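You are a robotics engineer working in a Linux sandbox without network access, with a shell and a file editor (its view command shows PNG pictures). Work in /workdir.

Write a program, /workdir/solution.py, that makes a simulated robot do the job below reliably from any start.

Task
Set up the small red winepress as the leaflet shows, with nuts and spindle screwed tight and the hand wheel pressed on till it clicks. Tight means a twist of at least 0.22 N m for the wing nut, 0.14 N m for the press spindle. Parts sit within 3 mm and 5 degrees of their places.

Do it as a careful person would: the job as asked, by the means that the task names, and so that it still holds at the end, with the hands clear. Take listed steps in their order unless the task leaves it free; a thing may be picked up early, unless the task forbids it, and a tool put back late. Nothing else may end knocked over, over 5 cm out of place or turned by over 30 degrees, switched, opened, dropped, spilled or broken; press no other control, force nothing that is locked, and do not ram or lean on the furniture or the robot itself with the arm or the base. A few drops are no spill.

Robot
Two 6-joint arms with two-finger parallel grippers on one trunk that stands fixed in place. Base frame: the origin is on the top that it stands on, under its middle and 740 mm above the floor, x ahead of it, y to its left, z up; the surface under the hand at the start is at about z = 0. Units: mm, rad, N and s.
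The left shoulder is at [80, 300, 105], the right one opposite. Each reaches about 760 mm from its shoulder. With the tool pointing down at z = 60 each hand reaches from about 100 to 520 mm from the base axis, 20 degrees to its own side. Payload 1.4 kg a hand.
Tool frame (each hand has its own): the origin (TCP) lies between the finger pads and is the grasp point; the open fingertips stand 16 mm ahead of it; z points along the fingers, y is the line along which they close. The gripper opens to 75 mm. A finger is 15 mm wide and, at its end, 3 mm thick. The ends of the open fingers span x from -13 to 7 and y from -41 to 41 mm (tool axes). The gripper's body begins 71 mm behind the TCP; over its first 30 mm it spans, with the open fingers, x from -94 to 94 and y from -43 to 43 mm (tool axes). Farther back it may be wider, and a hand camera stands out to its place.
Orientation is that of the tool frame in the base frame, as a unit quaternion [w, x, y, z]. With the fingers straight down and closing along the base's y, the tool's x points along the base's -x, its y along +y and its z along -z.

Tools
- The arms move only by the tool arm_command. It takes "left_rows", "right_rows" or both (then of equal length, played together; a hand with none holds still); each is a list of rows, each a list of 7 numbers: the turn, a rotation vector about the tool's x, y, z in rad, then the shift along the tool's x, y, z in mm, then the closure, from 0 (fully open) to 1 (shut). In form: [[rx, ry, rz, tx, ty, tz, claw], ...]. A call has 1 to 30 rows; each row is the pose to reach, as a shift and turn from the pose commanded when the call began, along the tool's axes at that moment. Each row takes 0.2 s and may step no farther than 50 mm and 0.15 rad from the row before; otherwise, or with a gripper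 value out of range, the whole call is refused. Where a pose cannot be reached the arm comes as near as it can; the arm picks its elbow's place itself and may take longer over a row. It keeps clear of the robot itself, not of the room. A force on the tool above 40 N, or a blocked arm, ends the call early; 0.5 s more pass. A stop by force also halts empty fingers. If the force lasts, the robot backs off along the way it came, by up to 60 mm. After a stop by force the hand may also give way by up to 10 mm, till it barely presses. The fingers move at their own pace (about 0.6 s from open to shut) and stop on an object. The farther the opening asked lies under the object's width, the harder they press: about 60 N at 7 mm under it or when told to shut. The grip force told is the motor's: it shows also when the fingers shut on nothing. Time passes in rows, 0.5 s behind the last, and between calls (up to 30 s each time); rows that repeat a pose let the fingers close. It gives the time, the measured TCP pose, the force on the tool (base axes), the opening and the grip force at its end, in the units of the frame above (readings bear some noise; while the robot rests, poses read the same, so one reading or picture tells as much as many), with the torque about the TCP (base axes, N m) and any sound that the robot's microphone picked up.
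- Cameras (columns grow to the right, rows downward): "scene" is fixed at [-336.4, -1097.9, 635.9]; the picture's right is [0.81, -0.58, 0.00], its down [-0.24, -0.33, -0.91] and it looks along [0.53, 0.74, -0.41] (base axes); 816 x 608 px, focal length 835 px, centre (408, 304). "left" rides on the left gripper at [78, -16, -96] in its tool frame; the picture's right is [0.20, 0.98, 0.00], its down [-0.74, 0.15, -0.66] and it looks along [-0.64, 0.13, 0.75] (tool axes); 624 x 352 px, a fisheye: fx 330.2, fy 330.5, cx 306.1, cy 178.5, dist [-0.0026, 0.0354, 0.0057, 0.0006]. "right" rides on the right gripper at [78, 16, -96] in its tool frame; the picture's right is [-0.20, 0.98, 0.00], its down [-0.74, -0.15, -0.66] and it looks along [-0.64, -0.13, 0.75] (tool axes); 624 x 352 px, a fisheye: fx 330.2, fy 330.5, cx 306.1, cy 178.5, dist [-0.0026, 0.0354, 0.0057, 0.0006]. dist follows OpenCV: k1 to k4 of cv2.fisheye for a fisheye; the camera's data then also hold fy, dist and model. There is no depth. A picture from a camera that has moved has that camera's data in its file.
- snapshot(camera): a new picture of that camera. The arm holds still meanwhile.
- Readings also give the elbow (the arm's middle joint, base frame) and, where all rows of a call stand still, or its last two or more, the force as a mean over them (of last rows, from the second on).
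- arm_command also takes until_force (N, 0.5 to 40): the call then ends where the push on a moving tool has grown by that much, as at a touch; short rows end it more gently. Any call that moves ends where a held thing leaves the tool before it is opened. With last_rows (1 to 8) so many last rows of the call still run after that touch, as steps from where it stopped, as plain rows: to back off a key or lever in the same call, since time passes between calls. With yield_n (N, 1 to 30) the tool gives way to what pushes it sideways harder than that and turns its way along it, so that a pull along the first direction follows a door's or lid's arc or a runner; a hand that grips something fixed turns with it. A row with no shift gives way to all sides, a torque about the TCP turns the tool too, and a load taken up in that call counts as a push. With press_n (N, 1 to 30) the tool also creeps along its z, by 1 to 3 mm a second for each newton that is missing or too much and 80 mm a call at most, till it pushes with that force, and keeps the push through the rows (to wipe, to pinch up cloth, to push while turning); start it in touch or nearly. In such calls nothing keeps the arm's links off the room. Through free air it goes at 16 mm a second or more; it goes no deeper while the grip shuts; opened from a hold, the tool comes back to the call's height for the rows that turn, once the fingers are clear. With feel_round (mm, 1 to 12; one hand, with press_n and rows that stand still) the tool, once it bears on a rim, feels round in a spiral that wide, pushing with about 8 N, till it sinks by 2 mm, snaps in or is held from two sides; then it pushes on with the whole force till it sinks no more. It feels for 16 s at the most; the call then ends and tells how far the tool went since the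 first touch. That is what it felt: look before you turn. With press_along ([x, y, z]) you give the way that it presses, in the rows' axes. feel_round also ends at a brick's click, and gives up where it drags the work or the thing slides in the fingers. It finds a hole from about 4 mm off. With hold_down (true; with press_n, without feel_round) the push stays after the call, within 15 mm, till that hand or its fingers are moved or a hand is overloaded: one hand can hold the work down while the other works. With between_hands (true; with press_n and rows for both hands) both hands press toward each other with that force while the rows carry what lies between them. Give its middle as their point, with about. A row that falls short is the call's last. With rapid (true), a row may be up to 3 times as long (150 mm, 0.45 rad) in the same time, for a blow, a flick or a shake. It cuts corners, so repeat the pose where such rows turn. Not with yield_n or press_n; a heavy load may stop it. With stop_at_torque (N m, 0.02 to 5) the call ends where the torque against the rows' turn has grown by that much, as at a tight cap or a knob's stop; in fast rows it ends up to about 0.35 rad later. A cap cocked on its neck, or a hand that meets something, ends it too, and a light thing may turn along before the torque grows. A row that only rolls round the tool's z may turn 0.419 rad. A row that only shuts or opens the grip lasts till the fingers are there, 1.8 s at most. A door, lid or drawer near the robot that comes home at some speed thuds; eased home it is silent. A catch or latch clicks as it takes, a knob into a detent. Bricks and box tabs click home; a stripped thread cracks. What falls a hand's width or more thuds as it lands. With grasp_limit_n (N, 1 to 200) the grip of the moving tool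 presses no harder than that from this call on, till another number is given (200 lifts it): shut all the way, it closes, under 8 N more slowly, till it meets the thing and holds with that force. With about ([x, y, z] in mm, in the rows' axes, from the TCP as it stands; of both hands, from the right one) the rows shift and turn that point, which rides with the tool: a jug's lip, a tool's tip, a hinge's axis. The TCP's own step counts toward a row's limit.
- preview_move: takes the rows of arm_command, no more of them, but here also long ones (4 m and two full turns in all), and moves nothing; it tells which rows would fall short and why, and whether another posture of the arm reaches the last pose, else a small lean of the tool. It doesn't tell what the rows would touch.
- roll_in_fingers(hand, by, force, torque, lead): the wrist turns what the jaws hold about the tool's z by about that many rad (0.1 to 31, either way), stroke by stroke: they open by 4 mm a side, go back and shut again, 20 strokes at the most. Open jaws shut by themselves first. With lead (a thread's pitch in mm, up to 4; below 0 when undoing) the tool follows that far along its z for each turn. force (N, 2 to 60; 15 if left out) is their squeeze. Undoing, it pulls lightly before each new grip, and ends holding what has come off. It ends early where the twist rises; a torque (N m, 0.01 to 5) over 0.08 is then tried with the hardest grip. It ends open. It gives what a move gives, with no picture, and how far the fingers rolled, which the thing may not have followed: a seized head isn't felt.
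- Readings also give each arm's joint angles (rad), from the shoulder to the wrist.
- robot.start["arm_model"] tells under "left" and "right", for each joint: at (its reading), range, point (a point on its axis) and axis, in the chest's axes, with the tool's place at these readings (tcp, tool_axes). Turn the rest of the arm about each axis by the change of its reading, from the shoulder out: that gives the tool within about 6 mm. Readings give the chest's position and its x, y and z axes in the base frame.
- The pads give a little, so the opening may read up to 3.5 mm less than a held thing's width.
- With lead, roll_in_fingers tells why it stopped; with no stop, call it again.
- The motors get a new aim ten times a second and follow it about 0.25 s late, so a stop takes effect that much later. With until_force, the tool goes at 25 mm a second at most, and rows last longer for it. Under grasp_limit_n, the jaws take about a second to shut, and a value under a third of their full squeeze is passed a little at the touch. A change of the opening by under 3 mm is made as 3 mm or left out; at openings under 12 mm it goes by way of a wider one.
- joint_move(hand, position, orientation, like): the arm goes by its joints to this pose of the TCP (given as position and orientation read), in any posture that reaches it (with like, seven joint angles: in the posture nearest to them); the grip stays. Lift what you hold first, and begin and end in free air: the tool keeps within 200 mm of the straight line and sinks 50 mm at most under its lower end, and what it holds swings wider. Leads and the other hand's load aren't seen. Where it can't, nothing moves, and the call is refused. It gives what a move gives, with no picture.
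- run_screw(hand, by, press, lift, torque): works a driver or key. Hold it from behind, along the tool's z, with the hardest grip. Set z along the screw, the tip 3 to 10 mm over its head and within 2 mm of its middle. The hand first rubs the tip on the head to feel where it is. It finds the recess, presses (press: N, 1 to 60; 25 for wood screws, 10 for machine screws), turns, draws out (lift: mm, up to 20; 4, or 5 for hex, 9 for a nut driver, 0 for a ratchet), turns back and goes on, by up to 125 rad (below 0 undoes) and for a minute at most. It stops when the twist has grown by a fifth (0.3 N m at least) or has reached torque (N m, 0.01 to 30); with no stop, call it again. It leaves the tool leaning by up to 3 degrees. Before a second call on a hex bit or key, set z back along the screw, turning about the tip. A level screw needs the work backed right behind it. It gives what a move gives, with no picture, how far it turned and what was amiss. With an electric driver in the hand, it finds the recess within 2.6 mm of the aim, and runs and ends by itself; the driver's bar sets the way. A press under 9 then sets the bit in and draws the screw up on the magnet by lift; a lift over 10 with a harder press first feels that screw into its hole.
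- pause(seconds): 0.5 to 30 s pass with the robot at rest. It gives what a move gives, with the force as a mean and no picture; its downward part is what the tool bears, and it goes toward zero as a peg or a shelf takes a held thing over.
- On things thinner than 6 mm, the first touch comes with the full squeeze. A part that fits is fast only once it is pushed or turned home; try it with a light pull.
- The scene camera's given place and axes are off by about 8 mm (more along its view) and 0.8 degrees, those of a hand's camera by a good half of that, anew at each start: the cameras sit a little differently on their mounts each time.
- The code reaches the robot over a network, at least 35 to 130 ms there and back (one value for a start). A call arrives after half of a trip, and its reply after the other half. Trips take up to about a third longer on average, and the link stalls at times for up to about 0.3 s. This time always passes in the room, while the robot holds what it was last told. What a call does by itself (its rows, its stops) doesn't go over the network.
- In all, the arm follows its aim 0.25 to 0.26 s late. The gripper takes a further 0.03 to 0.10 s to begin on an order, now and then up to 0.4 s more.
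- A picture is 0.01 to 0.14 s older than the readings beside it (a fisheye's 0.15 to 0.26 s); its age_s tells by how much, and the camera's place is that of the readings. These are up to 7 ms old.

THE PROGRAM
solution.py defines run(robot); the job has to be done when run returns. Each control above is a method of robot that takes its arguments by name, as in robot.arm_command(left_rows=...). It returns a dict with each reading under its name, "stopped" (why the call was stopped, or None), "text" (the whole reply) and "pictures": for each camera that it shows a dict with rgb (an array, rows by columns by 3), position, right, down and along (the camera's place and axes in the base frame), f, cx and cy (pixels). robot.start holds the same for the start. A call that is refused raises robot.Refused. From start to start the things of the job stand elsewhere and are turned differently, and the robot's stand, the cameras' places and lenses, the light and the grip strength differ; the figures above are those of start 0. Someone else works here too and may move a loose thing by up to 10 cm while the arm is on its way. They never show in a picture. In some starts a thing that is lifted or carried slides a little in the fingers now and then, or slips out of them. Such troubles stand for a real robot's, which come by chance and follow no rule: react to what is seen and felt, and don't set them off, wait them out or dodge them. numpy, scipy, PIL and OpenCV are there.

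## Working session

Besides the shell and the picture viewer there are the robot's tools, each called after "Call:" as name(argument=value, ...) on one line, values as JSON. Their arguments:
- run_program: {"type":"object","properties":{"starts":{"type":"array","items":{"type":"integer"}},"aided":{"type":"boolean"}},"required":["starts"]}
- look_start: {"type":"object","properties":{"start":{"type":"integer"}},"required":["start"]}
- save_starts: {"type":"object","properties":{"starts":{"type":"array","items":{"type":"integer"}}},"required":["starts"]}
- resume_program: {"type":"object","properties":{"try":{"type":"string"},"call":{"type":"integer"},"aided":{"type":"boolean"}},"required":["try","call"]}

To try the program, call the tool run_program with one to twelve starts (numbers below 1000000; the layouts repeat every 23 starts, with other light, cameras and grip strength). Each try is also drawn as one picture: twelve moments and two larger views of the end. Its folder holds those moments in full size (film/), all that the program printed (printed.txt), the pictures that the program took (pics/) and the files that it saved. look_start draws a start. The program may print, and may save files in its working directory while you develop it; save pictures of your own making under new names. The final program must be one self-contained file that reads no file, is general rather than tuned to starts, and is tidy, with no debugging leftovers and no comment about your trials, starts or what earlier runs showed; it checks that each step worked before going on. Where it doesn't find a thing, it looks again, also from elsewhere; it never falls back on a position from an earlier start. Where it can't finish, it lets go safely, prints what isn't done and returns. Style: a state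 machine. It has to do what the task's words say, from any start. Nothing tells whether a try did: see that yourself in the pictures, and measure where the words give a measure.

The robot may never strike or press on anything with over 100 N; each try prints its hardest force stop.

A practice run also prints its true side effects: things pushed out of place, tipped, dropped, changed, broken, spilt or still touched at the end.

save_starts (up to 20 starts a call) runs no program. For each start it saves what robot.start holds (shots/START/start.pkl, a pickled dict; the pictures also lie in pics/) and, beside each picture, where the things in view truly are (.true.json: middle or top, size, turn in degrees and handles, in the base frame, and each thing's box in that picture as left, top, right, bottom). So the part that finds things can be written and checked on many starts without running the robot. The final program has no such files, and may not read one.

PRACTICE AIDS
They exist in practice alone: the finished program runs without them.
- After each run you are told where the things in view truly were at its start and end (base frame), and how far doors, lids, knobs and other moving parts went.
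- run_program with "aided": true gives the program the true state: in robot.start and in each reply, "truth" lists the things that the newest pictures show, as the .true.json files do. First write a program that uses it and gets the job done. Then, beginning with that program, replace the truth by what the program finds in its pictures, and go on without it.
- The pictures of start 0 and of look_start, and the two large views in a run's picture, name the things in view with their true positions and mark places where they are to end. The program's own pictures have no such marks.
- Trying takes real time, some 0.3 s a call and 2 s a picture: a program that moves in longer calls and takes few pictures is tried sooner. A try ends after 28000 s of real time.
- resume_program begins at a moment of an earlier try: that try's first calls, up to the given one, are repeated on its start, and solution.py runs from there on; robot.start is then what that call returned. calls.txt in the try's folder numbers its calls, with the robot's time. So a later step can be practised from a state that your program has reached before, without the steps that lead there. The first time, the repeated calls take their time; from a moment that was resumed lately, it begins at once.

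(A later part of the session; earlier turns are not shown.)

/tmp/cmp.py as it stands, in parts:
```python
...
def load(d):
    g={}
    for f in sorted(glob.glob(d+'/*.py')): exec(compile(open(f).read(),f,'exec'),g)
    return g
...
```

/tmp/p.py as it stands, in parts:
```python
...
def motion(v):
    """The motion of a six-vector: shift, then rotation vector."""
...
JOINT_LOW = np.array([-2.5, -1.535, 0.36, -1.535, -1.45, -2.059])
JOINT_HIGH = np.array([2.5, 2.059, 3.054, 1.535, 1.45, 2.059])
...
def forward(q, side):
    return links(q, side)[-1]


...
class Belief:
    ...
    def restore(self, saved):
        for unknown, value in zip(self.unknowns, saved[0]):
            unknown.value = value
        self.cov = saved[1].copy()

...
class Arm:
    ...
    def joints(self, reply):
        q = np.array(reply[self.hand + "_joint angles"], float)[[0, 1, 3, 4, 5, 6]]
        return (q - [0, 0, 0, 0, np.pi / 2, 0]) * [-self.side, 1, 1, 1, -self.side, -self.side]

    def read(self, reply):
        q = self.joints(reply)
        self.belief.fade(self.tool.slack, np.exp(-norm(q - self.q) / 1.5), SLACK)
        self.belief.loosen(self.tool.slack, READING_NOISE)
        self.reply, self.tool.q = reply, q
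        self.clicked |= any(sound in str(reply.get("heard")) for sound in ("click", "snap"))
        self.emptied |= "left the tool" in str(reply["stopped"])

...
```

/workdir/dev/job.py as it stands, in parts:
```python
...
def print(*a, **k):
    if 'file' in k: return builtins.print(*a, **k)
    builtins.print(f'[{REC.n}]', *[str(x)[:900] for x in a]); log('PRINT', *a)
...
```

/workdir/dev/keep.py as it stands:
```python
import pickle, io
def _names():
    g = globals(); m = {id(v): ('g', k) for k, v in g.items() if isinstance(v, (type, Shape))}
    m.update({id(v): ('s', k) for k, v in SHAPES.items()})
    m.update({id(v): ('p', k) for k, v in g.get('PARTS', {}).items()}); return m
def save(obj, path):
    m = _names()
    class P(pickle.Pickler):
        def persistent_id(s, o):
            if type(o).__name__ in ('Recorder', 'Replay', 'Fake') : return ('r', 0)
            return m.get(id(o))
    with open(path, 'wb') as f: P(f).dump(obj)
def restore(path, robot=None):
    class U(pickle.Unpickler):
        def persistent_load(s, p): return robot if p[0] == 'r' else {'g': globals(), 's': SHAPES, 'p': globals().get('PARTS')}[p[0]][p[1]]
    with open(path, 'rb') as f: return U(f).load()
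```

```bash
cd /workdir; cat > dev/calls.py <<'EOF'
import sys,pickle,numpy as np
np.set_printoptions(precision=2,suppress=True,linewidth=200)
run,a,b,hand=sys.argv[1],int(sys.argv[2]),int(sys.argv[3]),sys.argv[4]
f=open(f'/workdir/runs/{run}/log.pkl','rb');i=-1
while True:
    try:n,k,r=pickle.load(f)
    except Exception:break
    i+=1
    if a<=i<=b and isinstance(r,dict):
        if n=='snapshot': print(i,'snap');continue
        print(i,n[:5],len(k.get(hand+'_rows',[])),'t',r['t'],'p',np.array(r[hand+'_position']),'q',np.array(r[hand+'_joint angles'])[[0,1,3,4,5,6]],'F',np.array(r[hand+'_force']),'op',r[hand+'_opening'],str(r['stopped'])[:40] if r['stopped'] else '')
        tr=[(t['name'].split()[-1],t['centre']) for t in r.get('truth') or [] if 'nut' in t['name']]
    if i>b:break
EOF
python3 dev/calls.py 037_start164 564 626 right | cut -c1-190
```

```text
564 arm_c 3 t 1455.8 p [ 285.2 -178.   212.2] q [ 0.59 -0.15  1.61  1.44  1.95  1.11] F [-0.4 -1.6  0.3] op 3.0 
565 arm_c 2 t 1456.9 p [ 285.3 -177.9  212.5] q [ 0.59 -0.15  1.61  1.44  1.94  1.1 ] F [ 1.2  0.4 -0.7] op 3.0 
566 arm_c 2 t 1458.3 p [ 285.3 -177.7  212.5] q [ 0.59 -0.15  1.61  1.44  1.94  1.1 ] F [-0.4 -0.3  0.4] op 55.9 
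567 joint 0 t 1459.2 p [ 285.3 -177.7  212.5] q [ 0.59 -0.15  1.61  1.44  1.94  1.1 ] F [-0.5 -0.4 -0.2] op 55.9 
568 arm_c 6 t 1461.1 p [ 290.  -176.9  244.9] q [ 0.58 -0.14  1.47  1.51  1.94  1.08] F [-1.8 -1.3 -2.6] op 55.9 
569 snap
570 arm_c 2 t 1472.0 p [ 290.2 -176.7  245.9] q [ 0.58 -0.14  1.46  1.51  1.94  1.09] F [-0.4 -1.  -0.4] op 37.7 
571 arm_c 16 t 1476.2 p [ 535.9 -391.6  127.3] q [-0.19  0.83  0.64  1.37  1.52 -0.21] F [-1.  -0.1 -0.5] op 37.7 
572 arm_c 15 t 1479.8 p [ 573.5 -395.3   45.9] q [-0.18  1.07  0.5   1.3   1.49 -0.41] F [ 2.7 -0.1  0.6] op 37.7 
573 arm_c 15 t 1483.0 p [ 579.4 -397.3   29.2] q [-0.18  1.06  0.59  1.2   1.49 -0.41] F [ 0.9 -0.7  0.7] op 37.7 stopped in row 13 (right hand): the forc
574 arm_c 24 t 1488.5 p [ 580.4 -402.4   25.9] q [-0.19  1.08  0.57  1.21  1.49 -0.41] F [ 0.  -1.   2.1] op 37.7 stopped in row 24 (right hand): the arm 
575 arm_c 28 t 1494.9 p [ 582.2 -400.5   61.6] q [-0.18  1.03  0.53  1.25  1.49 -0.41] F [-9.   1.9 -4.8] op 37.7 
576 joint 0 t 1495.8 p [ 581.3 -401.    60. ] q [-0.18  1.02  0.55  1.24  1.49 -0.41] F [-14.4   3.2  -6. ] op 37.7 
577 arm_c 2 t 1503.8 p [ 581.7 -401.1   60.2] q [-0.18  1.03  0.54  1.24  1.49 -0.41] F [-11.9   2.8  -5.6] op 37.7 
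578 arm_c 21 t 1508.7 p [ 559.8 -394.6   64.4] q [-0.19  0.85  0.86  1.1   1.46 -0.41] F [ 3.5 -0.8  1.4] op 37.7 
579 snap
580 arm_c 18 t 1513.6 p [ 566.6 -395.7   28.4] q [-0.19  0.92  0.88  1.03  1.55 -0.03] F [-1.9  0.5  0.4] op 37.7 
581 snap
582 arm_c 9 t 1516.7 p [ 553.3 -402.    66.2] q [-0.21  0.86  0.83  1.13  1.54 -0.04] F [ 2.4  0.  -0.7] op 37.7 
583 arm_c 13 t 1520.1 p [ 489.1 -401.5  164. ] q [-0.24  0.62  0.85  1.37  1.54 -0.07] F [ 1.   0.5 -0.3] op 37.7 
584 arm_c 2 t 1521.3 p [ 489.1 -401.7  164.1] q [-0.24  0.62  0.85  1.37  1.54 -0.07] F [ 1.2 -0.1  1.1] op 74.7 
585 arm_c 20 t 1526.0 p [ 505.8 -428.   170. ] q [-0.56  0.65  0.98  1.31  0.96  1.09] F [ 2.4 -1.6  1.4] op 74.7 
586 snap
587 arm_c 11 t 1529.3 p [ 538.2 -334.3  172. ] q [-0.16  0.57  0.94  1.3   1.59  1.45] F [0.4 0.5 1.1] op 74.7 
588 snap
589 arm_c 16 t 1533.8 p [ 480.6 -398.9  152. ] q [-0.27  0.52  1.05  1.24  1.43 -0.13] F [ 3.5 -0.5  1.5] op 74.7 
590 arm_c 16 t 1537.6 p [ 491.2 -463.   149.7] q [-0.37  0.47  1.16  1.19  1.3  -1.43] F [1.  0.4 0.8] op 74.7 
591 snap
592 arm_c 30 t 1545.0 p [ 501.2 -312.6  147. ] q [-0.06  0.27  1.49  0.89  1.73  1.14] F [0.1 0.1 0.4] op 74.7 
593 snap
594 arm_c 6 t 1552.9 p [ 501.4 -312.4  183.6] q [-0.06  0.29  1.32  1.04  1.74  1.14] F [-1.3  0.1 -1. ] op 74.7 
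595 arm_c 2 t 1554.0 p [ 501.4 -312.4  183.6] q [-0.06  0.29  1.32  1.04  1.74  1.14] F [-1.2  0.6 -0.6] op 74.7 
596 arm_c 13 t 1557.3 p [ 519.  -383.5  157.2] q [-0.37  0.35  1.45  0.91  1.28  1.64] F [ 0.3  1.  -0.4] op 74.7 
597 snap
598 arm_c 21 t 1562.7 p [ 475.5 -402.7  158.5] q [-0.28  0.43  1.18  1.15  1.4  -0.26] F [ 0.7 -1.   0.5] op 74.7 
599 arm_c 21 t 1567.5 p [ 526.1 -426.5  153.2] q [-0.2   0.46  1.21  1.14  1.51 -1.96] F [1.6 0.3 1.1] op 74.7 
600 snap
601 arm_c 18 t 1572.5 p [ 487.6 -394.2  166.6] q [-0.22  0.56  0.94  1.31  1.49 -0.25] F [-2.7  0.8 -1.4] op 74.7 
602 arm_c 17 t 1576.5 p [ 521.3 -358.6  149.4] q [-0.24  0.56  1.03  1.22  1.48  1.03] F [ 2.2 -0.5  0.7] op 74.7 
603 snap
604 arm_c 2 t 1587.0 p [ 521.3 -358.8  149.8] q [-0.24  0.56  1.05  1.21  1.48  1.03] F [1.4 0.  0.4] op 37.7 
605 arm_c 15 t 1590.7 p [ 561.6 -393.3   66.9] q [-0.19  0.83  0.89  1.06  1.55 -0.06] F [-1.8 -0.5  0.4] op 37.7 
606 snap
607 arm_c 7 t 1593.1 p [ 557.2 -392.7   38.5] q [-0.19  0.82  1.02  0.96  1.55 -0.05] F [1.6 0.  0.8] op 37.7 
608 snap
609 arm_c 7 t 1595.5 p [ 558.5 -393.6   27.8] q [-0.19  0.83  1.05  0.92  1.55 -0.05] F [ 0.3 -0.1  0.6] op 37.7 
610 arm_c 2 t 1596.6 p [ 558.8 -393.7   28.5] q [-0.19  0.82  1.05  0.92  1.55 -0.05] F [-1.   0.8 -0.6] op 37.7 
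611 arm_c 2 t 1597.6 p [ 561.2 -395.    32.7] q [-0.19  0.82  1.04  0.92  1.55 -0.05] F [ 1.6 -1.5  0. ] op 10.4 stopped in row 1 (right hand): the force
612 arm_c 2 t 1598.7 p [ 561.2 -394.5   31.6] q [-0.19  0.82  1.04  0.91  1.55 -0.05] F [1.2 0.  0.1] op 25.2 
613 arm_c 9 t 1601.2 p [ 559.8 -398.3   68.6] q [-0.2   0.83  0.87  1.08  1.55 -0.06] F [ 1.7 -0.3  0.3] op 25.2 
614 joint 0 t 1602.0 p [ 559.2 -398.5   70.1] q [-0.2   0.82  0.88  1.07  1.55 -0.06] F [ 2.6 -1.3  1. ] op 25.2 
615 arm_c 2 t 1608.8 p [ 558.7 -398.9   70.3] q [-0.2   0.82  0.89  1.07  1.54 -0.07] F [-0.6  0.4 -0.7] op 38.1 
616 arm_c 8 t 1611.1 p [ 555.5 -393.1   66.2] q [-0.19  0.61  1.3   0.71  1.55 -0.05] F [ 1.5 -0.1  0.4] op 38.1 
617 snap
618 arm_c 7 t 1613.7 p [ 557.5 -387.5   45.1] q [-0.18  0.62  1.37  0.62  1.55 -0.04] F [ 0.5 -0.5  0.5] op 38.1 
619 snap
620 arm_c 8 t 1616.3 p [ 556.6 -386.7   27. ] q [-0.17  0.63  1.42  0.56  1.56 -0.03] F [-2.4 -0.9  3.3] op 38.1 
621 arm_c 2 t 1617.4 p [ 556.6 -387.1   28. ] q [-0.18  0.63  1.42  0.56  1.56 -0.03] F [ 0.1 -0.5  0.4] op 38.1 
622 arm_c 2 t 1618.6 p [ 556.4 -387.7   28.3] q [-0.18  0.63  1.42  0.56  1.56 -0.03] F [-0.4  0.7  1.8] op 12.6 
623 arm_c 7 t 1620.8 p [ 556.9 -387.6   43.9] q [-0.18  0.62  1.38  0.61  1.56 -0.03] F [1.5 0.6 0.1] op 12.6 
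624 snap
625 arm_c 17 t 1626.7 p [ 490.4 -109.5  155.4] q [ 0.37  0.33  1.41  0.79  1.26 -0.74] F [ 0.  -0.2 -1.2] op 12.6 
626 arm_c 17 t 1630.7 p [395.2 148.3  61. ] q [ 0.79  0.59  1.61  0.17  0.84 -1.43] F [0.7 1.  0.8] op 12.6 
```

```bash
cd /workdir; export OMP_NUM_THREADS=1 OPENBLAS_NUM_THREADS=1; cat > dev/aim.py <<'EOF'
exec(open('/workdir/dev/load.py').read())
run,ck,last,hand=sys.argv[1],sys.argv[2],int(sys.argv[3]),sys.argv[4]
job,state,n0,_=restore(f'/workdir/runs/{run}/ck/{ck}.pkl')
arm=[a for a in job.scene.arms if a.hand==hand][0]
P=forward(arm.aim,arm.side); print('aim',arm.aim,'known',arm.aim_known,'limits',JOINT_LOW,JOINT_HIGH)
f=open(f'/workdir/runs/{run}/log.pkl','rb');i=-1
while i<last:
    n,k,r=pickle.load(f);i+=1
    if i<=n0 or n=='snapshot':continue
    q=arm.joints(r)
    if n=='arm_command' and hand+'_rows' in k:
        rows=np.array(k[hand+'_rows']); Ps=P@motion(np.c_[rows[:,3:6],rows[:,:3]]); P=Ps[-1]
        print(i,len(rows),'aim',P[:3,3],'read',np.array(r[hand+'_position']),'fk',forward(q,arm.side)[:3,3],'q',q,'raw3',r[hand+'_joint angles'][2],[x for x in r if 'reach' in x or 'stopped in' in x or 'short' in x])
        if r['stopped']: P=forward(q,arm.side)
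        if len(sys.argv)>5 and i==int(sys.argv[5]): print(Ps[:,:3,3]); print(r['text'][:1500])
    elif n=='joint_move' and k['hand']==hand:
        w,x,y,z=k['orientation'];P=np.eye(4);P[:3,:3]=Rotation.from_quat([x,y,z,w]).as_matrix();P[:3,3]=k['position'];print(i,'joint',P[:3,3],'read',r[hand+'_position'] if isinstance(r,dict) else r)
EOF
ls runs/037_start164/ck | tr '\n' ' '; python3 dev/aim.py 037_start164 0569 578 right 572 | cut -c1-260
```

```text
0046.pkl 0073.pkl 0097.pkl 0118.pkl 0140.pkl 0162.pkl 0183.pkl 0203.pkl 0225.pkl 0248.pkl 0269.pkl 0290.pkl 0316.pkl 0339.pkl 0363.pkl 0386.pkl 0408.pkl 0569.pkl 0576.pkl 0603.pkl 0614.pkl 0653.pkl 0678.pkl 0846.pkl 0867.pkl 0873.pkl 0879.pkl 0885.pkl 0891.pkl 0981.pkl 1003.pkl 1016.pkl aim [ 0.58 -0.13  1.46  1.52  0.36  1.08] known True limits [-2.5  -1.53  0.36 -1.53 -1.45 -2.06] [2.5  2.06 3.05 1.53 1.45 2.06]
570 2 aim [ 290.39 -175.37  246.47] read [ 290.2 -176.7  245.9] fk [ 290.36 -176.9   245.65] q [ 0.58 -0.14  1.46  1.51  0.37  1.09] raw3 0.0 []
571 16 aim [ 536.09 -391.09  120.94] read [ 535.9 -391.6  127.3] fk [ 535.62 -391.79  127.88] q [-0.19  0.83  0.64  1.37 -0.05 -0.21] raw3 0.0 []
572 15 aim [ 562.09 -391.83   56.69] read [ 573.5 -395.3   45.9] fk [ 573.5  -395.27   45.54] q [-0.18  1.07  0.5   1.3  -0.08 -0.41] raw3 0.0 []
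[[ 540.35 -391.86  112.38]
 [ 543.88 -392.48  105.  ]
 [ 547.24 -393.05   97.7 ]
 [ 550.38 -393.78   90.5 ]
 [ 553.42 -394.55   83.23]
 [ 556.36 -395.29   75.89]
 [ 559.21 -395.99   68.48]
 [ 561.7  -396.34   62.1 ]
 [ 559.45 -394.4    60.6 ]
 [ 559.82 -393.49   59.32]
 [ 560.89 -392.72   58.09]
 [ 561.58 -392.21   57.29]
 [ 561.95 -391.93   56.85]
 [ 562.09 -391.83   56.69]
 [ 562.09 -391.83   56.69]]
t: 1479.8
left_position: [223.9, 414.3, 285.9]
left_orientation: [0.316, -0.284, 0.9, 0.101]
left_force: [0.6, -0.2, 0.0]
left_ft_torque: [0.0, 0.02, 0.0]
left_opening: 23.3
left_grip_force: 0.1
left_joint angles: [-0.604, -0.504, 0.0, 1.604, 1.367, 1.578, 0.005]
left_elbow: [-27.9, 238.9, 336.2]
right_position: [573.5, -395.3, 45.9]
right_orientation: [0.139, -0.121, 0.983, 0.0]
right_force: [2.7, -0.1, 0.6]
right_ft_torque: [-0.01, -0.05, -0.01]
right_opening: 37.7
right_grip_force: 0.0
right_joint angles: [-0.176, 1.075, 0.0, 0.503, 1.297, 1.489, -0.41]
right_elbow: [308.1, -344.1, 231.2]
right joints allow a turn about the tool's z of: [2.443, -1.571]
chest position: [0.0, -0.1, 104.9]
chest axes: [[1.0, 0.0, 0.0], [0.0, 1.0, 0.0], [0.0, 0.0, 1.0]]
573 15 aim [ 567.36 -401.65   84.02] read [ 579.4 -397.3   29.2] fk [ 579.36 -397.73   28.71] q [-0.18  1.06  0.59  1.2  -0.08 -0.41] raw3 0.0 ['stopped in row 13 (right hand)']
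574 24 aim [ 569.22 -403.25   87.44] read [ 580.4 -402.4   25.9] fk [ 580.11 -402.79   26.23] q [-0.19  1.08  0.57  1.21 -0.08 -0.41] raw3 0.0 ['stopped in row 24 (right hand)']
575 28 aim [ 570.8  -399.18   85.28] read [ 582.2 -400.5   61.6] fk [ 582.39 -400.3    61.77] q [-0.18  1.03  0.53  1.25 -0.08 -0.41] raw3 0.0 []
576 joint [ 570.77 -399.17   85.27] read [581.3, -401.0, 60.0]
577 2 aim [ 570.77 -399.17   85.27] read [ 581.7 -401.1   60.2] fk [ 581.54 -401.14   60.37] q [-0.18  1.03  0.54  1.24 -0.08 -0.41] raw3 0.0 []
578 21 aim [ 561.91 -394.93   72.95] read [ 559.8 -394.6   64.4] fk [ 560.32 -394.24   64.31] q [-0.19  0.85  0.86  1.1  -0.11 -0.41] raw3 0.0 []
```

```bash
cd /workdir; cat src/80_plans.py
```

```text
# ---------------------------------------------------------------------------
# Choosing arms, holds and postures
# ---------------------------------------------------------------------------

FINGER_EDGE = np.array([6.5, 0.0, 16.0])
FINGERTIP = np.array([0.0, 0.0, 14.0])
THUMB_OPENING = 31.0
CLICK_FORCES = np.arange(10.0, 51, 5)


def descent(*heights):
    return shift(z=np.array(heights, float))


def handy_twin(thing, pose, grasp):
    """The twin of a pose in which the fingers that hold a part by `grasp` close level and point down the most."""
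    twins = PARTS[thing.kind].layings
    heights = (pose @ twins @ grasp)[:, 2]
    return twins[np.argmin(5 * np.abs(heights[:, 1]) + heights[:, 2])]


class Plan:
    """Which arm takes which thing by which hold, and where to: a seat, or a spot on the table."""

    def __init__(self, cost, hand, thing, twin, hold):
        self.cost, self.hand, self.thing, self.twin, self.hold = cost, hand, thing, twin, hold
        self.spot = None


class Planner:
    def __init__(self, scene, hands):
        self.scene, self.hands = scene, hands
        self.random = np.random.default_rng(0)

    def strain(self, hand, poses, opening, thing=None, lenient=False):
        """How awkward each row of tool poses is; infinite where one is out of reach or the hand is in the table.

        Given the thing that is handled, the room round the whole arm counts too.
        """
        q = hand.arm.tool.joints_for(poses)
        slack = joint_room(q).min(-1) + 0.03 * lenient
        reached = (slack > 0.03) & (hand.dip(poses, opening).max(-1) < 2 * lenient)
        cost = np.where(reached, 0.1 / slack.clip(0.03), np.inf)
        cost += 1.5 * stretch(q).max(-1) ** 2 + 2 * likeness(q, hand.tried)
        if thing and reached.any():
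            room = hand.room(q[reached].reshape(-1, 6), opening, [thing], True) + 2 * lenient
            room = room.reshape(reached.sum(), -1).min(1)
            cost[reached] += np.where(room > 0.5, 6 / (room.clip(0) + 1), np.inf)
        return cost

    def holds(self, hand, thing, to_seat):
        """The holds in which the hand touches the part with its pads alone."""
        holds = [hold for hold in PARTS[thing.kind].holds if hold.fit_to_seat or not to_seat]
        for hold in holds:
            balls = hand_balls(hand.arm.side, hold.opening)
            if (thing.shape.distance(apply(hold.pose, balls[:, :3])) - balls[:, 3]).min() > 2:
                yield hold

    def seatings(self, hand, thing, grasp, width, seat, lenient=False):
        """The strain of putting a part into a seat, for each of the turns in which it fits."""
        part = PARTS[thing.kind]
        poses = Berth(self.scene.one(part.base), seat, part.turns[:, None]).pose(part.course) @ grasp
        return self.strain(hand, poses, width + 8, thing, lenient)

    def berth_for_load(self, hand, seat):
        """The best way into the seat for what the hand holds; None if there is none."""
        thing = hand.arm.held
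        part = PARTS[thing.kind]
        costs = self.seatings(hand, thing, inv(thing.local.value), hand.hold.width, seat, lenient=True)
        if np.isfinite(costs.min()):
            base = self.scene.one(part.base)
            away = -unit(apply(inv(base.pose), hand.arm.base)[:2])
            return Berth(base, shift(*part.overshoot * away) @ seat, part.turns[costs.argmin()])

    def pickings(self, hand, thing, poses, hold, roughly=False):
        """The strain of taking a part at some poses, for each of its twins; `roughly` skips the room round it."""
        part = PARTS[thing.kind]
        grasps = poses[..., None, :, :] @ part.twins @ hold.pose
        pitch = np.arccos(-grasps[..., 2, 2].clip(-1, 1))
        usable = (np.abs(grasps[..., 2, 1]) < 0.4) & (pitch < (26 if hold.sink else 71) * DEG)
        cost = np.full(usable.shape, np.inf)
        if usable.any():
            course = descent(0, part.lift) @ grasps[usable][:, None]
            cost[usable] = self.strain(hand, course, hold.opening, None if roughly else thing)
        return cost + 0.75 * pitch ** 2 + hold.cost

    def endings(self, thing, seat):
        """The arms and holds with which a part can be put into the seat, with their strain."""
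        endings = [(hand, hold, self.seatings(hand, thing, hold.pose, hold.width, seat).min() + 0.75 * hold.pitch ** 2)
                   for hand in self.hands for hold in self.holds(hand, thing, True)]
        return [ending for ending in endings if np.isfinite(ending[2])]

    def hardest(self, thing, seats):
        """The index of the seat that is hardest to get at; it is filled while there is most room."""
        def ease(seat):
            return sum(np.exp(-strain - 2 * hold.pitch ** 2) for _, hold, strain in self.endings(thing, seat)
                       if hold.width == PARTS[thing.kind].holds[0].width)
        return int(np.argmin([ease(seat) for seat in seats])) if len(seats) > 2 else 0

    def best_pick(self, thing, pose, endings):
        plans = [Plan(np.inf, None, thing, None, None)]
        for hand, hold, strain in endings:
            costs = self.pickings(hand, thing, pose, hold)
            plans.append(Plan(strain + costs.min(), hand, thing, PARTS[thing.kind].twins[costs.argmin()], hold))
        return min(plans, key=lambda plan: plan.cost)

    def clearance(self, thing, poses, enough):
        """The free space round a thing in each of some poses on the table."""
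        skin = apply(poses, thing.shape.skin[::5])
        room = np.minimum(self.scene.distance(skin, enough, [thing]), stand_distance(skin))
        return np.minimum(room, self.scene.bench.inset(skin) + 15).min(-1)

    def free_spots(self, thing):
        """For each way to lay a thing down: free poses on the table and how cramped they are."""
        for rest, _ in STEADY_RESTS[thing.kind]:
            x, y, yaw = self.random.uniform((130, -600, -np.pi), (560, 700, np.pi), (5000, 3)).T
            poses = shift(x, y) @ turn(2, yaw) @ rest
            bare = self.scene.bench.bare(apply(poses, thing.shape.skin[::5])).min(-1)
            room = self.clearance(thing, poses, 50)
            free = room > 20
            if free.any():
                yield poses[free], (50 - room[free]) / 20 + 2 * (bare[free] < 8)

    def spot_for_load(self, hand):
        """Where the hand can lay down what it holds."""
        thing = hand.arm.held
        for spots, cramped in self.free_spots(thing):
            spots = spots @ handy_twin(thing, spots[0], inv(thing.local.value))
            falls = hand.fall(spots)
            poses = hand.tool_pose(descent(0, 20) @ (shift(z=falls) @ spots)[:, None])
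            costs = cramped + self.strain(hand, poses, hand.hold.opening, lenient=True) + 10 * np.abs(poses[:, 0, 2, 1])
            costs += norm((poses[:, 0] - hand.arm.pose)[:, :2, 3]) / 300 + falls / 2
            best = np.argsort(costs)[:80]
            costs = costs[best] + self.strain(hand, poses[best], hand.hold.opening, thing, lenient=True)
            if np.isfinite(costs.min()):
                return spots[best[costs.argmin()]]
        raise Trouble(f"there is no place to lay the {thing.kind} down")

    def first_legs(self, thing):
        """Some easy and some less easy ways to take a thing, wherever it is to go."""
        plans = [Plan(cost, hand, thing, twin, hold) for hand in self.hands for hold in self.holds(hand, thing, False)
                 for cost, twin in zip(self.pickings(hand, thing, thing.pose, hold), PARTS[thing.kind].twins)
                 if np.isfinite(cost)]
        plans.sort(key=lambda plan: plan.cost)
        return [plans[k] for k in np.unique(np.geomspace(1, len(plans), 20).astype(int) - 1)] if plans else []

    def layings(self, leg, spots):
        """The tool's courses down to some spots on the table, and the cost of a first leg that ends at each."""
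        poses = spots @ leg.hold.pose
        falls = (leg.hand.dip(poses, leg.hold.opening) + 0.1).clip(0, 20)
        courses = descent(0, 20) @ (shift(z=falls) @ poses)[:, None]
        pitch = np.arccos(-poses[:, 2, 2].clip(-1, 1))
        return courses, leg.cost + self.strain(leg.hand, courses, leg.hold.opening) + 0.75 * pitch ** 2 + falls

    def detour(self, thing, endings):
        """The best way to lay a thing down elsewhere, from where it can go to its seat, and the cost of both legs."""
        legs, best, least = self.first_legs(thing), None, np.inf
        for spots, cramped in self.free_spots(thing) if legs and endings else ():
            useful = sorted(endings, key=lambda ending: ending[2] + self.pickings(
                ending[0], thing, spots[:60], ending[1], roughly=True).min(initial=np.inf))[:14]
            twins = [handy_twin(thing, spots[0], leg.hold.pose) for leg in legs]
            courses, there = map(np.array, zip(*(self.layings(leg, spots @ twin) for leg, twin in zip(legs, twins))))
            hopeful = np.argsort(there.min(0) + cramped)[:1200]
            onward = np.min([strain + self.pickings(hand, thing, spots[hopeful], hold, True).min(1)
                             for hand, hold, strain in useful], 0)
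            for k in hopeful[np.argsort((there.min(0) + cramped)[hopeful] + onward)[:30]]:
                onward = cramped[k] + self.best_pick(thing, spots[k], useful).cost
                for leg, twin, course, cost in zip(legs, twins, courses[:, k], there[:, k] + onward):
                    if cost < least:
                        cost += self.strain(leg.hand, course[None], leg.hold.opening, thing)[0]
                        if cost < least:
                            best, least, leg.spot = leg, cost, spots[k] @ twin
            if best:
                break
        return best, least

    def plan(self, things, seat):
        """The next carry that takes one of the things to the seat or nearer to it; None if there is none."""
        endings = self.endings(things[0], seat)
        plan = min((self.best_pick(thing, thing.pose, endings) for thing in things), key=lambda plan: plan.cost)
        if plan.cost > 7:
            for thing in things:
                detour, cost = self.detour(thing, endings)
                if cost + 2 < plan.cost:
                    return detour
        return plan if np.isfinite(plan.cost) else None

    def hooks(self, hand, thing, way):
        """Poses in which the shut fingertips can move a thing along `way`, and how poor each is.

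        The tips stand just behind its nearest wall or, which is less sure, bear on its top.
        """
        azimuth, pitch, roll = lattice(span(20, 20), np.arange(5, 66, 10), span(105, 15)).T * DEG
        turned = turn(2, heading(-way) + azimuth) @ turn(1, np.pi - pitch) @ turn(2, roll) @ shift(z=-16)
        balls, skin = hand_balls(hand.arm.side, 0)[:2 * len(FINGER_BALLS)], apply(thing.pose, thing.shape.skin)
        turned = shift(z=(balls[:, 3] - apply(turned, balls[:, :3])[..., 2]).max(1)) @ turned
        places = [*thing.middle[:2], max(0, skin[:, 2].min()) + 2.5] - span(thing.shape.radius + 30, 4)[:, None] * way
        fingers = (apply(inv(thing.pose) @ shift(*place) @ turned, balls[:, :3]) for place in places)
        gaps = np.array([(thing.shape.distance(points) - balls[:, 3]).min(-1) for points in fingers])
        behind = np.logical_or.accumulate(gaps < -1) & (gaps > 4)
        top = skin[np.argmax(skin[:, 2] - 0.5 * norm((skin - thing.middle)[:, :2]))]
        poses = np.r_[shift(*places[behind.argmax(0)].T) @ turned, shift(*top - 6 * UP) @ turned]
        return poses, np.r_[np.where(behind.any(0), 3 * pitch ** 2, np.inf), 2 + 6 * pitch ** 2]

    def pulls(self, thing):
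        """Shifts over the free table, with the hand for each and how handy the thing lies after it."""
        for hand, angle in itertools.product(self.hands, span(180, 20)[1:] * DEG):
            way = apply(turn(2, angle), unit((hand.arm.base - thing.middle) * [1, 1, 0]))
            shifts = np.arange(0, 131, 10)[:, None] * way
            room = self.clearance(thing, shift(*shifts.T) @ thing.pose, 30)
            reach = norm((thing.middle + shifts - hand.arm.base)[:, :2])
            free = np.minimum.accumulate(room) > min(2, room[0] - 1)
            gain = np.where(free, room / 12 - np.abs(reach - 400) / 40, -np.inf)[3:]
            yield hand, shifts[3 + gain.argmax()], gain.max()

    def drag(self, thing):
        """The hand, its pose and the shift that draw a thing to where it is easier to take; None if there is no way."""
        best, least = None, np.inf
        for hand, pull, gain in sorted(self.pulls(thing), key=lambda option: -option[2]):
            if 0.5 - gain < least:
                poses, poor = self.hooks(hand, thing, unit(pull))
                course = np.array([shift(z=25), np.eye(4), shift(*pull / 2), shift(*pull)]) @ poses[:, None]
                costs = self.strain(hand, course, 0, thing) + poor - gain
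                if costs.min() < least:
                    best, least = (hand, poses[costs.argmin()], pull), costs.min()
        return best

    def window(self, thing):
        """The hand, its grips and the range of bearings, over a quarter turn, that give the longest strokes."""
        thread, axis = THREADS[thing.kind], shift(*thing.pose[:3, 3])
        best, most = None, -np.inf
        for hand, pitch in itertools.product(self.hands, np.arange(20, 66, 5) * DEG):
            bearings = heading(thing.middle - hand.arm.base) + span(175, 5) * DEG
            grips = np.array([turn(2, (90 - pinch.azimuth) * DEG) @ Hold(pinch, pitch).pose
                              for pinch in thread.pinches])
            poses = axis @ turn(2, bearings)[:, None] @ grips
            gearing = np.abs(np.gradient(hand.arm.tool.joints_for(poses), bearings, axis=0)).max((1, 2))
            awkward = np.maximum(self.strain(hand, poses, thread.opening, thing), 1.15 * gearing)
            for limit in (2.5, 6):
                for run in np.split(np.arange(len(awkward)), np.flatnonzero(np.diff(awkward < limit)) + 1):
                    score = min(len(run), 27) - 4 * pitch - 2 * limit
                    if awkward[run[0]] < limit and len(run) > 19 and score > most:
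                        best, most = (hand, grips, bearings[run[0]], bearings[run[-1]]), score
        if not best:
            raise Trouble(f"no hand can turn the {thing.kind}")
        return best

    def thumb(self, wheel):
        """The hand and the pose, relative to the wheel's web, in which two fingertips can press hardest."""
        azimuth, pitch = lattice(span(180, 10)[1:], np.arange(15, 61, 5)).T * DEG
        turned = turn(2, azimuth) @ turn(1, np.pi - pitch) @ shift(*-FINGER_EDGE)
        web, options = apply(wheel.pose, WEB_TOP * UP), []
        for hand in self.hands:
            poses = shift(*web) @ descent(14, -4) @ turned[:, None]
            q = hand.arm.tool.joints_for(shift(*web) @ turned)
            bend = give(hand.arm.tool.frames(q), FINGER_EDGE)
            force = (CLICK_FORCES * (joint_room(q[:, None] + CLICK_FORCES[:, None] * bend[:, None]) > 0.01)).max(1)
            costs = self.strain(hand, poses, THUMB_OPENING, wheel) - force / 4 + 100 * norm(bend)
            options.append((costs.min(), hand, turned[costs.argmin()]))
        cost, hand, pose = min(options, key=lambda option: option[0])
        if not np.isfinite(cost):
            raise Trouble("no hand can press on the wheel")
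        return hand, pose
```

```bash
cd /workdir; export OMP_NUM_THREADS=1 OPENBLAS_NUM_THREADS=1; grep -E "^\[(6[7-9][0-9]|7[01][0-9])\]" runs/037_start162/dev.txt | grep -v "turn rows\|stroke\|reply" | cut -c1-170 | head -40; ls runs/037_start162/ck | tr '\n' ' '; python3 dev/calls.py 037_start162 684 702 right | cut -c1-170
```

```text
[673]  leads nut pics 18 cpu 38 true [([212.0, -107.0, 7.0], 121)] | flat q0.57 [ 193. -110.    7.] t122
[673] VERIFY nut t 1635 real 2013 cpu 362
[681]  leads nut pics 5 cpu 3 true [([212.0, -107.0, 7.0], 121)] | flat q0.54 [ 192. -110.    7.] t122
[681]  accepted nut [ 192.46 -109.97    7.3 ] z axis [ 0.76 -0.38 -0.53]
[681] CHOOSE nut t 1682 real 2043 cpu 366
[681]  plan nut right cost 8.0 w 37.6 pitch 100 spot False seat (0.0 90.0 180.3 | 0.0 0.0 0.0) pinch z 15 to tilt False
[681] FETCH nut t 1682 real 2048 cpu 372
[685]  examine nut sup 1.02 moved (-0.6 -0.8 -1.3 | -0.0 -0.1 0.0) tool (-0.6 0.3 -0.0 | -0.0 -0.0 -0.0)
[687]  examine nut sup 1.01 moved (0.2 -0.6 -0.9 | -0.0 0.1 -0.1) tool (-0.4 -0.1 -0.0 | -0.0 0.1 0.0)
[692]  examine nut sup 1.11 moved (0.0 0.9 0.1 | -0.4 0.2 -0.2) tool (0.0 -0.0 -0.0 | 0.0 -0.0 -0.0)
[692]   took True right open 36.7 w 37.6 pitch 100 grip 59.4
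[692] INSERT nut t 1711 real 2067 cpu 373
[694] PRINT STOPPED 694 arm_command stopped in row 17 (right hand): the arm was blocked; the commanded pose is now the measured one
[694] PRINT INSERT: the right arm stopped short: stopped in row 17 (right hand): the arm was blocked; the commanded pose is now the measured one
[694] RECOVER nut t 1722 real 2077 cpu 374
[695] PRINT STOPPED 695 arm_command stopped in row 6 (right hand): the arm was blocked; the commanded pose is now the measured one
[695] PRINT RECOVER: the right arm stopped short: stopped in row 6 (right hand): the arm was blocked; the commanded pose is now the measured one
[695] RECOVER nut t 1724 real 2079 cpu 374
[696] PRINT STOPPED 696 arm_command stopped in row 5 (right hand): the arm was blocked; the commanded pose is now the measured one
[696] PRINT RECOVER: the right arm stopped short: stopped in row 5 (right hand): the arm was blocked; the commanded pose is now the measured one
[696] RECOVER nut t 1726 real 2081 cpu 375
[697] PRINT STOPPED 697 arm_command stopped in row 5 (right hand): the arm was blocked; the commanded pose is now the measured one
[697] PRINT RECOVER: the right arm stopped short: stopped in row 5 (right hand): the arm was blocked; the commanded pose is now the measured one
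[697] RECOVER nut t 1728 real 2083 cpu 375
[698] SET_DOWN nut t 1729 real 2083 cpu 375
[700]  examine nut sup 1.13 moved (0.0 0.1 -0.1 | 0.0 -0.1 0.1) tool (-0.2 -0.4 0.4 | 0.1 0.0 0.1)
[702]   guided (1.8 -1.3 0.9 | 0.2 -0.0 -0.1) want (0.0 0.0 -1.0 | 0.0 0.0 0.0) F [ 0.  -0.1 -0.2] open 36.7
[704]   let go
[705] SEARCH nut t 1748 real 2101 cpu 377
[716]  leads nut pics 4 cpu 6 true [([256.0, 32.0, 7.0], 121)] | flat q0.57 [240.  29.   7.] t122
[716] VERIFY nut t 1780 real 2133 cpu 387
0046.pkl 0083.pkl 0104.pkl 0124.pkl 0144.pkl 0165.pkl 0185.pkl 0208.pkl 0229.pkl 0250.pkl 0273.pkl 0293.pkl 0315.pkl 0338.pkl 0361.pkl 0386.pkl 0555.pkl 0581.pkl 0681.pkl 0724.pkl 0752.pkl 0934.pkl 0960.pkl 1052.pkl 1075.pkl 1088.pkl 684 arm_c 17 t 1699.9 p [217.5 -96.7  55.5] q [0.58 0.13 2.06 1.05 1.27 0.98] F [-0.1  0.5  0.2] op 49.0 
685 snap
686 arm_c 7 t 1702.2 p [215.2 -95.1  32.1] q [0.58 0.16 2.12 0.95 1.26 0.99] F [-0.4 -0.4  0.2] op 49.0 
687 snap
688 arm_c 8 t 1704.7 p [214.3 -94.8  18.8] q [0.59 0.18 2.16 0.89 1.26 1.  ] F [ 0.8 -0.8 -0.5] op 49.0 
689 arm_c 12 t 1707.7 p [216.1 -92.8  16.1] q [0.59 0.19 2.16 0.87 1.26 0.99] F [ 0.  -0.4  2.4] op 49.0 
690 arm_c 2 t 1708.9 p [215.7 -93.5  15.9] q [0.59 0.19 2.16 0.87 1.26 0.99] F [ 0.1 -0.6  2.3] op 36.7 
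691 arm_c 7 t 1710.9 p [216.9 -93.4  30.9] q [0.59 0.16 2.13 0.93 1.27 0.99] F [ 0.7  0.  -0.7] op 36.7 
692 snap
693 arm_c 18 t 1717.2 p [327.6 143.3 289.6] q [1.09 0.19 1.4  0.39 1.82 0.25] F [0.5 0.  0.7] op 36.7 
694 arm_c 17 t 1721.7 p [312.2 321.8 250.7] q [ 1.31  0.77  1.32 -0.85  2.1  -0.08] F [ 0.1  0.1 -0.3] op 36.7 stopped in row 17 (right hand): the arm 
695 arm_c 6 t 1724.2 p [291.6 324.4 274.7] q [ 1.35  0.74  1.28 -0.78  2.13 -0.09] F [ 0.4  0.1 -0.8] op 36.7 stopped in row 6 (right hand): the arm w
696 arm_c 5 t 1726.3 p [289.2 323.9 278. ] q [ 1.36  0.73  1.28 -0.76  2.14 -0.09] F [-0.8  0.  -0.4] op 36.7 stopped in row 5 (right hand): the arm w
697 arm_c 5 t 1728.5 p [286.9 323.5 283.8] q [ 1.36  0.72  1.27 -0.74  2.15 -0.1 ] F [-0.4 -0.3 -0.9] op 36.7 stopped in row 5 (right hand): the arm w
698 joint 0 t 1729.3 p [287.3 323.3 283.7] q [ 1.36  0.72  1.27 -0.74  2.15 -0.1 ] F [ 1.  -0.3 -0.8] op 36.7 
699 arm_c 29 t 1736.8 p [254.8  49.1  42. ] q [0.81 0.46 1.7  0.9  1.2  1.45] F [-0.9  0.6  0.2] op 36.7 
700 snap
701 arm_c 8 t 1740.5 p [254.7  49.7  28.1] q [0.81 0.48 1.72 0.85 1.2  1.45] F [0.1 0.1 0. ] op 36.7 
702 arm_c 14 t 1743.9 p [255.7  49.1  23.4] q [0.81 0.49 1.73 0.84 1.21 1.45] F [ 0.  -0.1 -0.2] op 36.7 
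```

```bash
cd /workdir; export OMP_NUM_THREADS=1 OPENBLAS_NUM_THREADS=1; python3 dev/aim.py 037_start164 0867 872 right | cut -c1-200; python3 - <<'EOF'
import cv2,numpy as np
a=[cv2.resize(cv2.imread(f'/workdir/runs/037_start164/ov/{n:04d}.jpg'),(624,352),interpolation=cv2.INTER_AREA) for n in (579,608,870,876)]
cv2.imwrite('/tmp/a.png',np.vstack([np.hstack(a[:2]),np.hstack(a[2:])]))
EOF
```

```text
aim [ 0.8  -0.42  1.66  0.88  0.19  0.11] known True limits [-2.5  -1.53  0.36 -1.53 -1.45 -2.06] [2.5  2.06 3.05 1.53 1.45 2.06]
868 2 aim [ 291.6  -101.67  321.05] read [ 291.5 -101.3  320.4] fk [ 291.64 -101.47  320.25] q [ 0.8  -0.43  1.67  0.87  0.2   0.12] raw3 0.0 []
869 19 aim [ 305.66 -101.54  266.23] read [313.8 -96.9 271.2] fk [313.89 -96.85 271.22] q [ 0.49  0.04  1.25  1.48 -0.6  -1.16] raw3 0.0 []
871 11 aim [ 304.68 -105.24  250.94] read [312.2 -97.  270.6] fk [311.97 -97.24 270.19] q [ 0.49 -0.04  1.35  1.37 -0.6  -1.15] raw3 0.0 []
872 7 aim [300.66 -77.42 301.87] read [300.  -76.5 303.5] fk [300.61 -76.56 303.29] q [ 0.57  0.03  1.14  1.47 -0.57 -1.06] raw3 0.0 []
```

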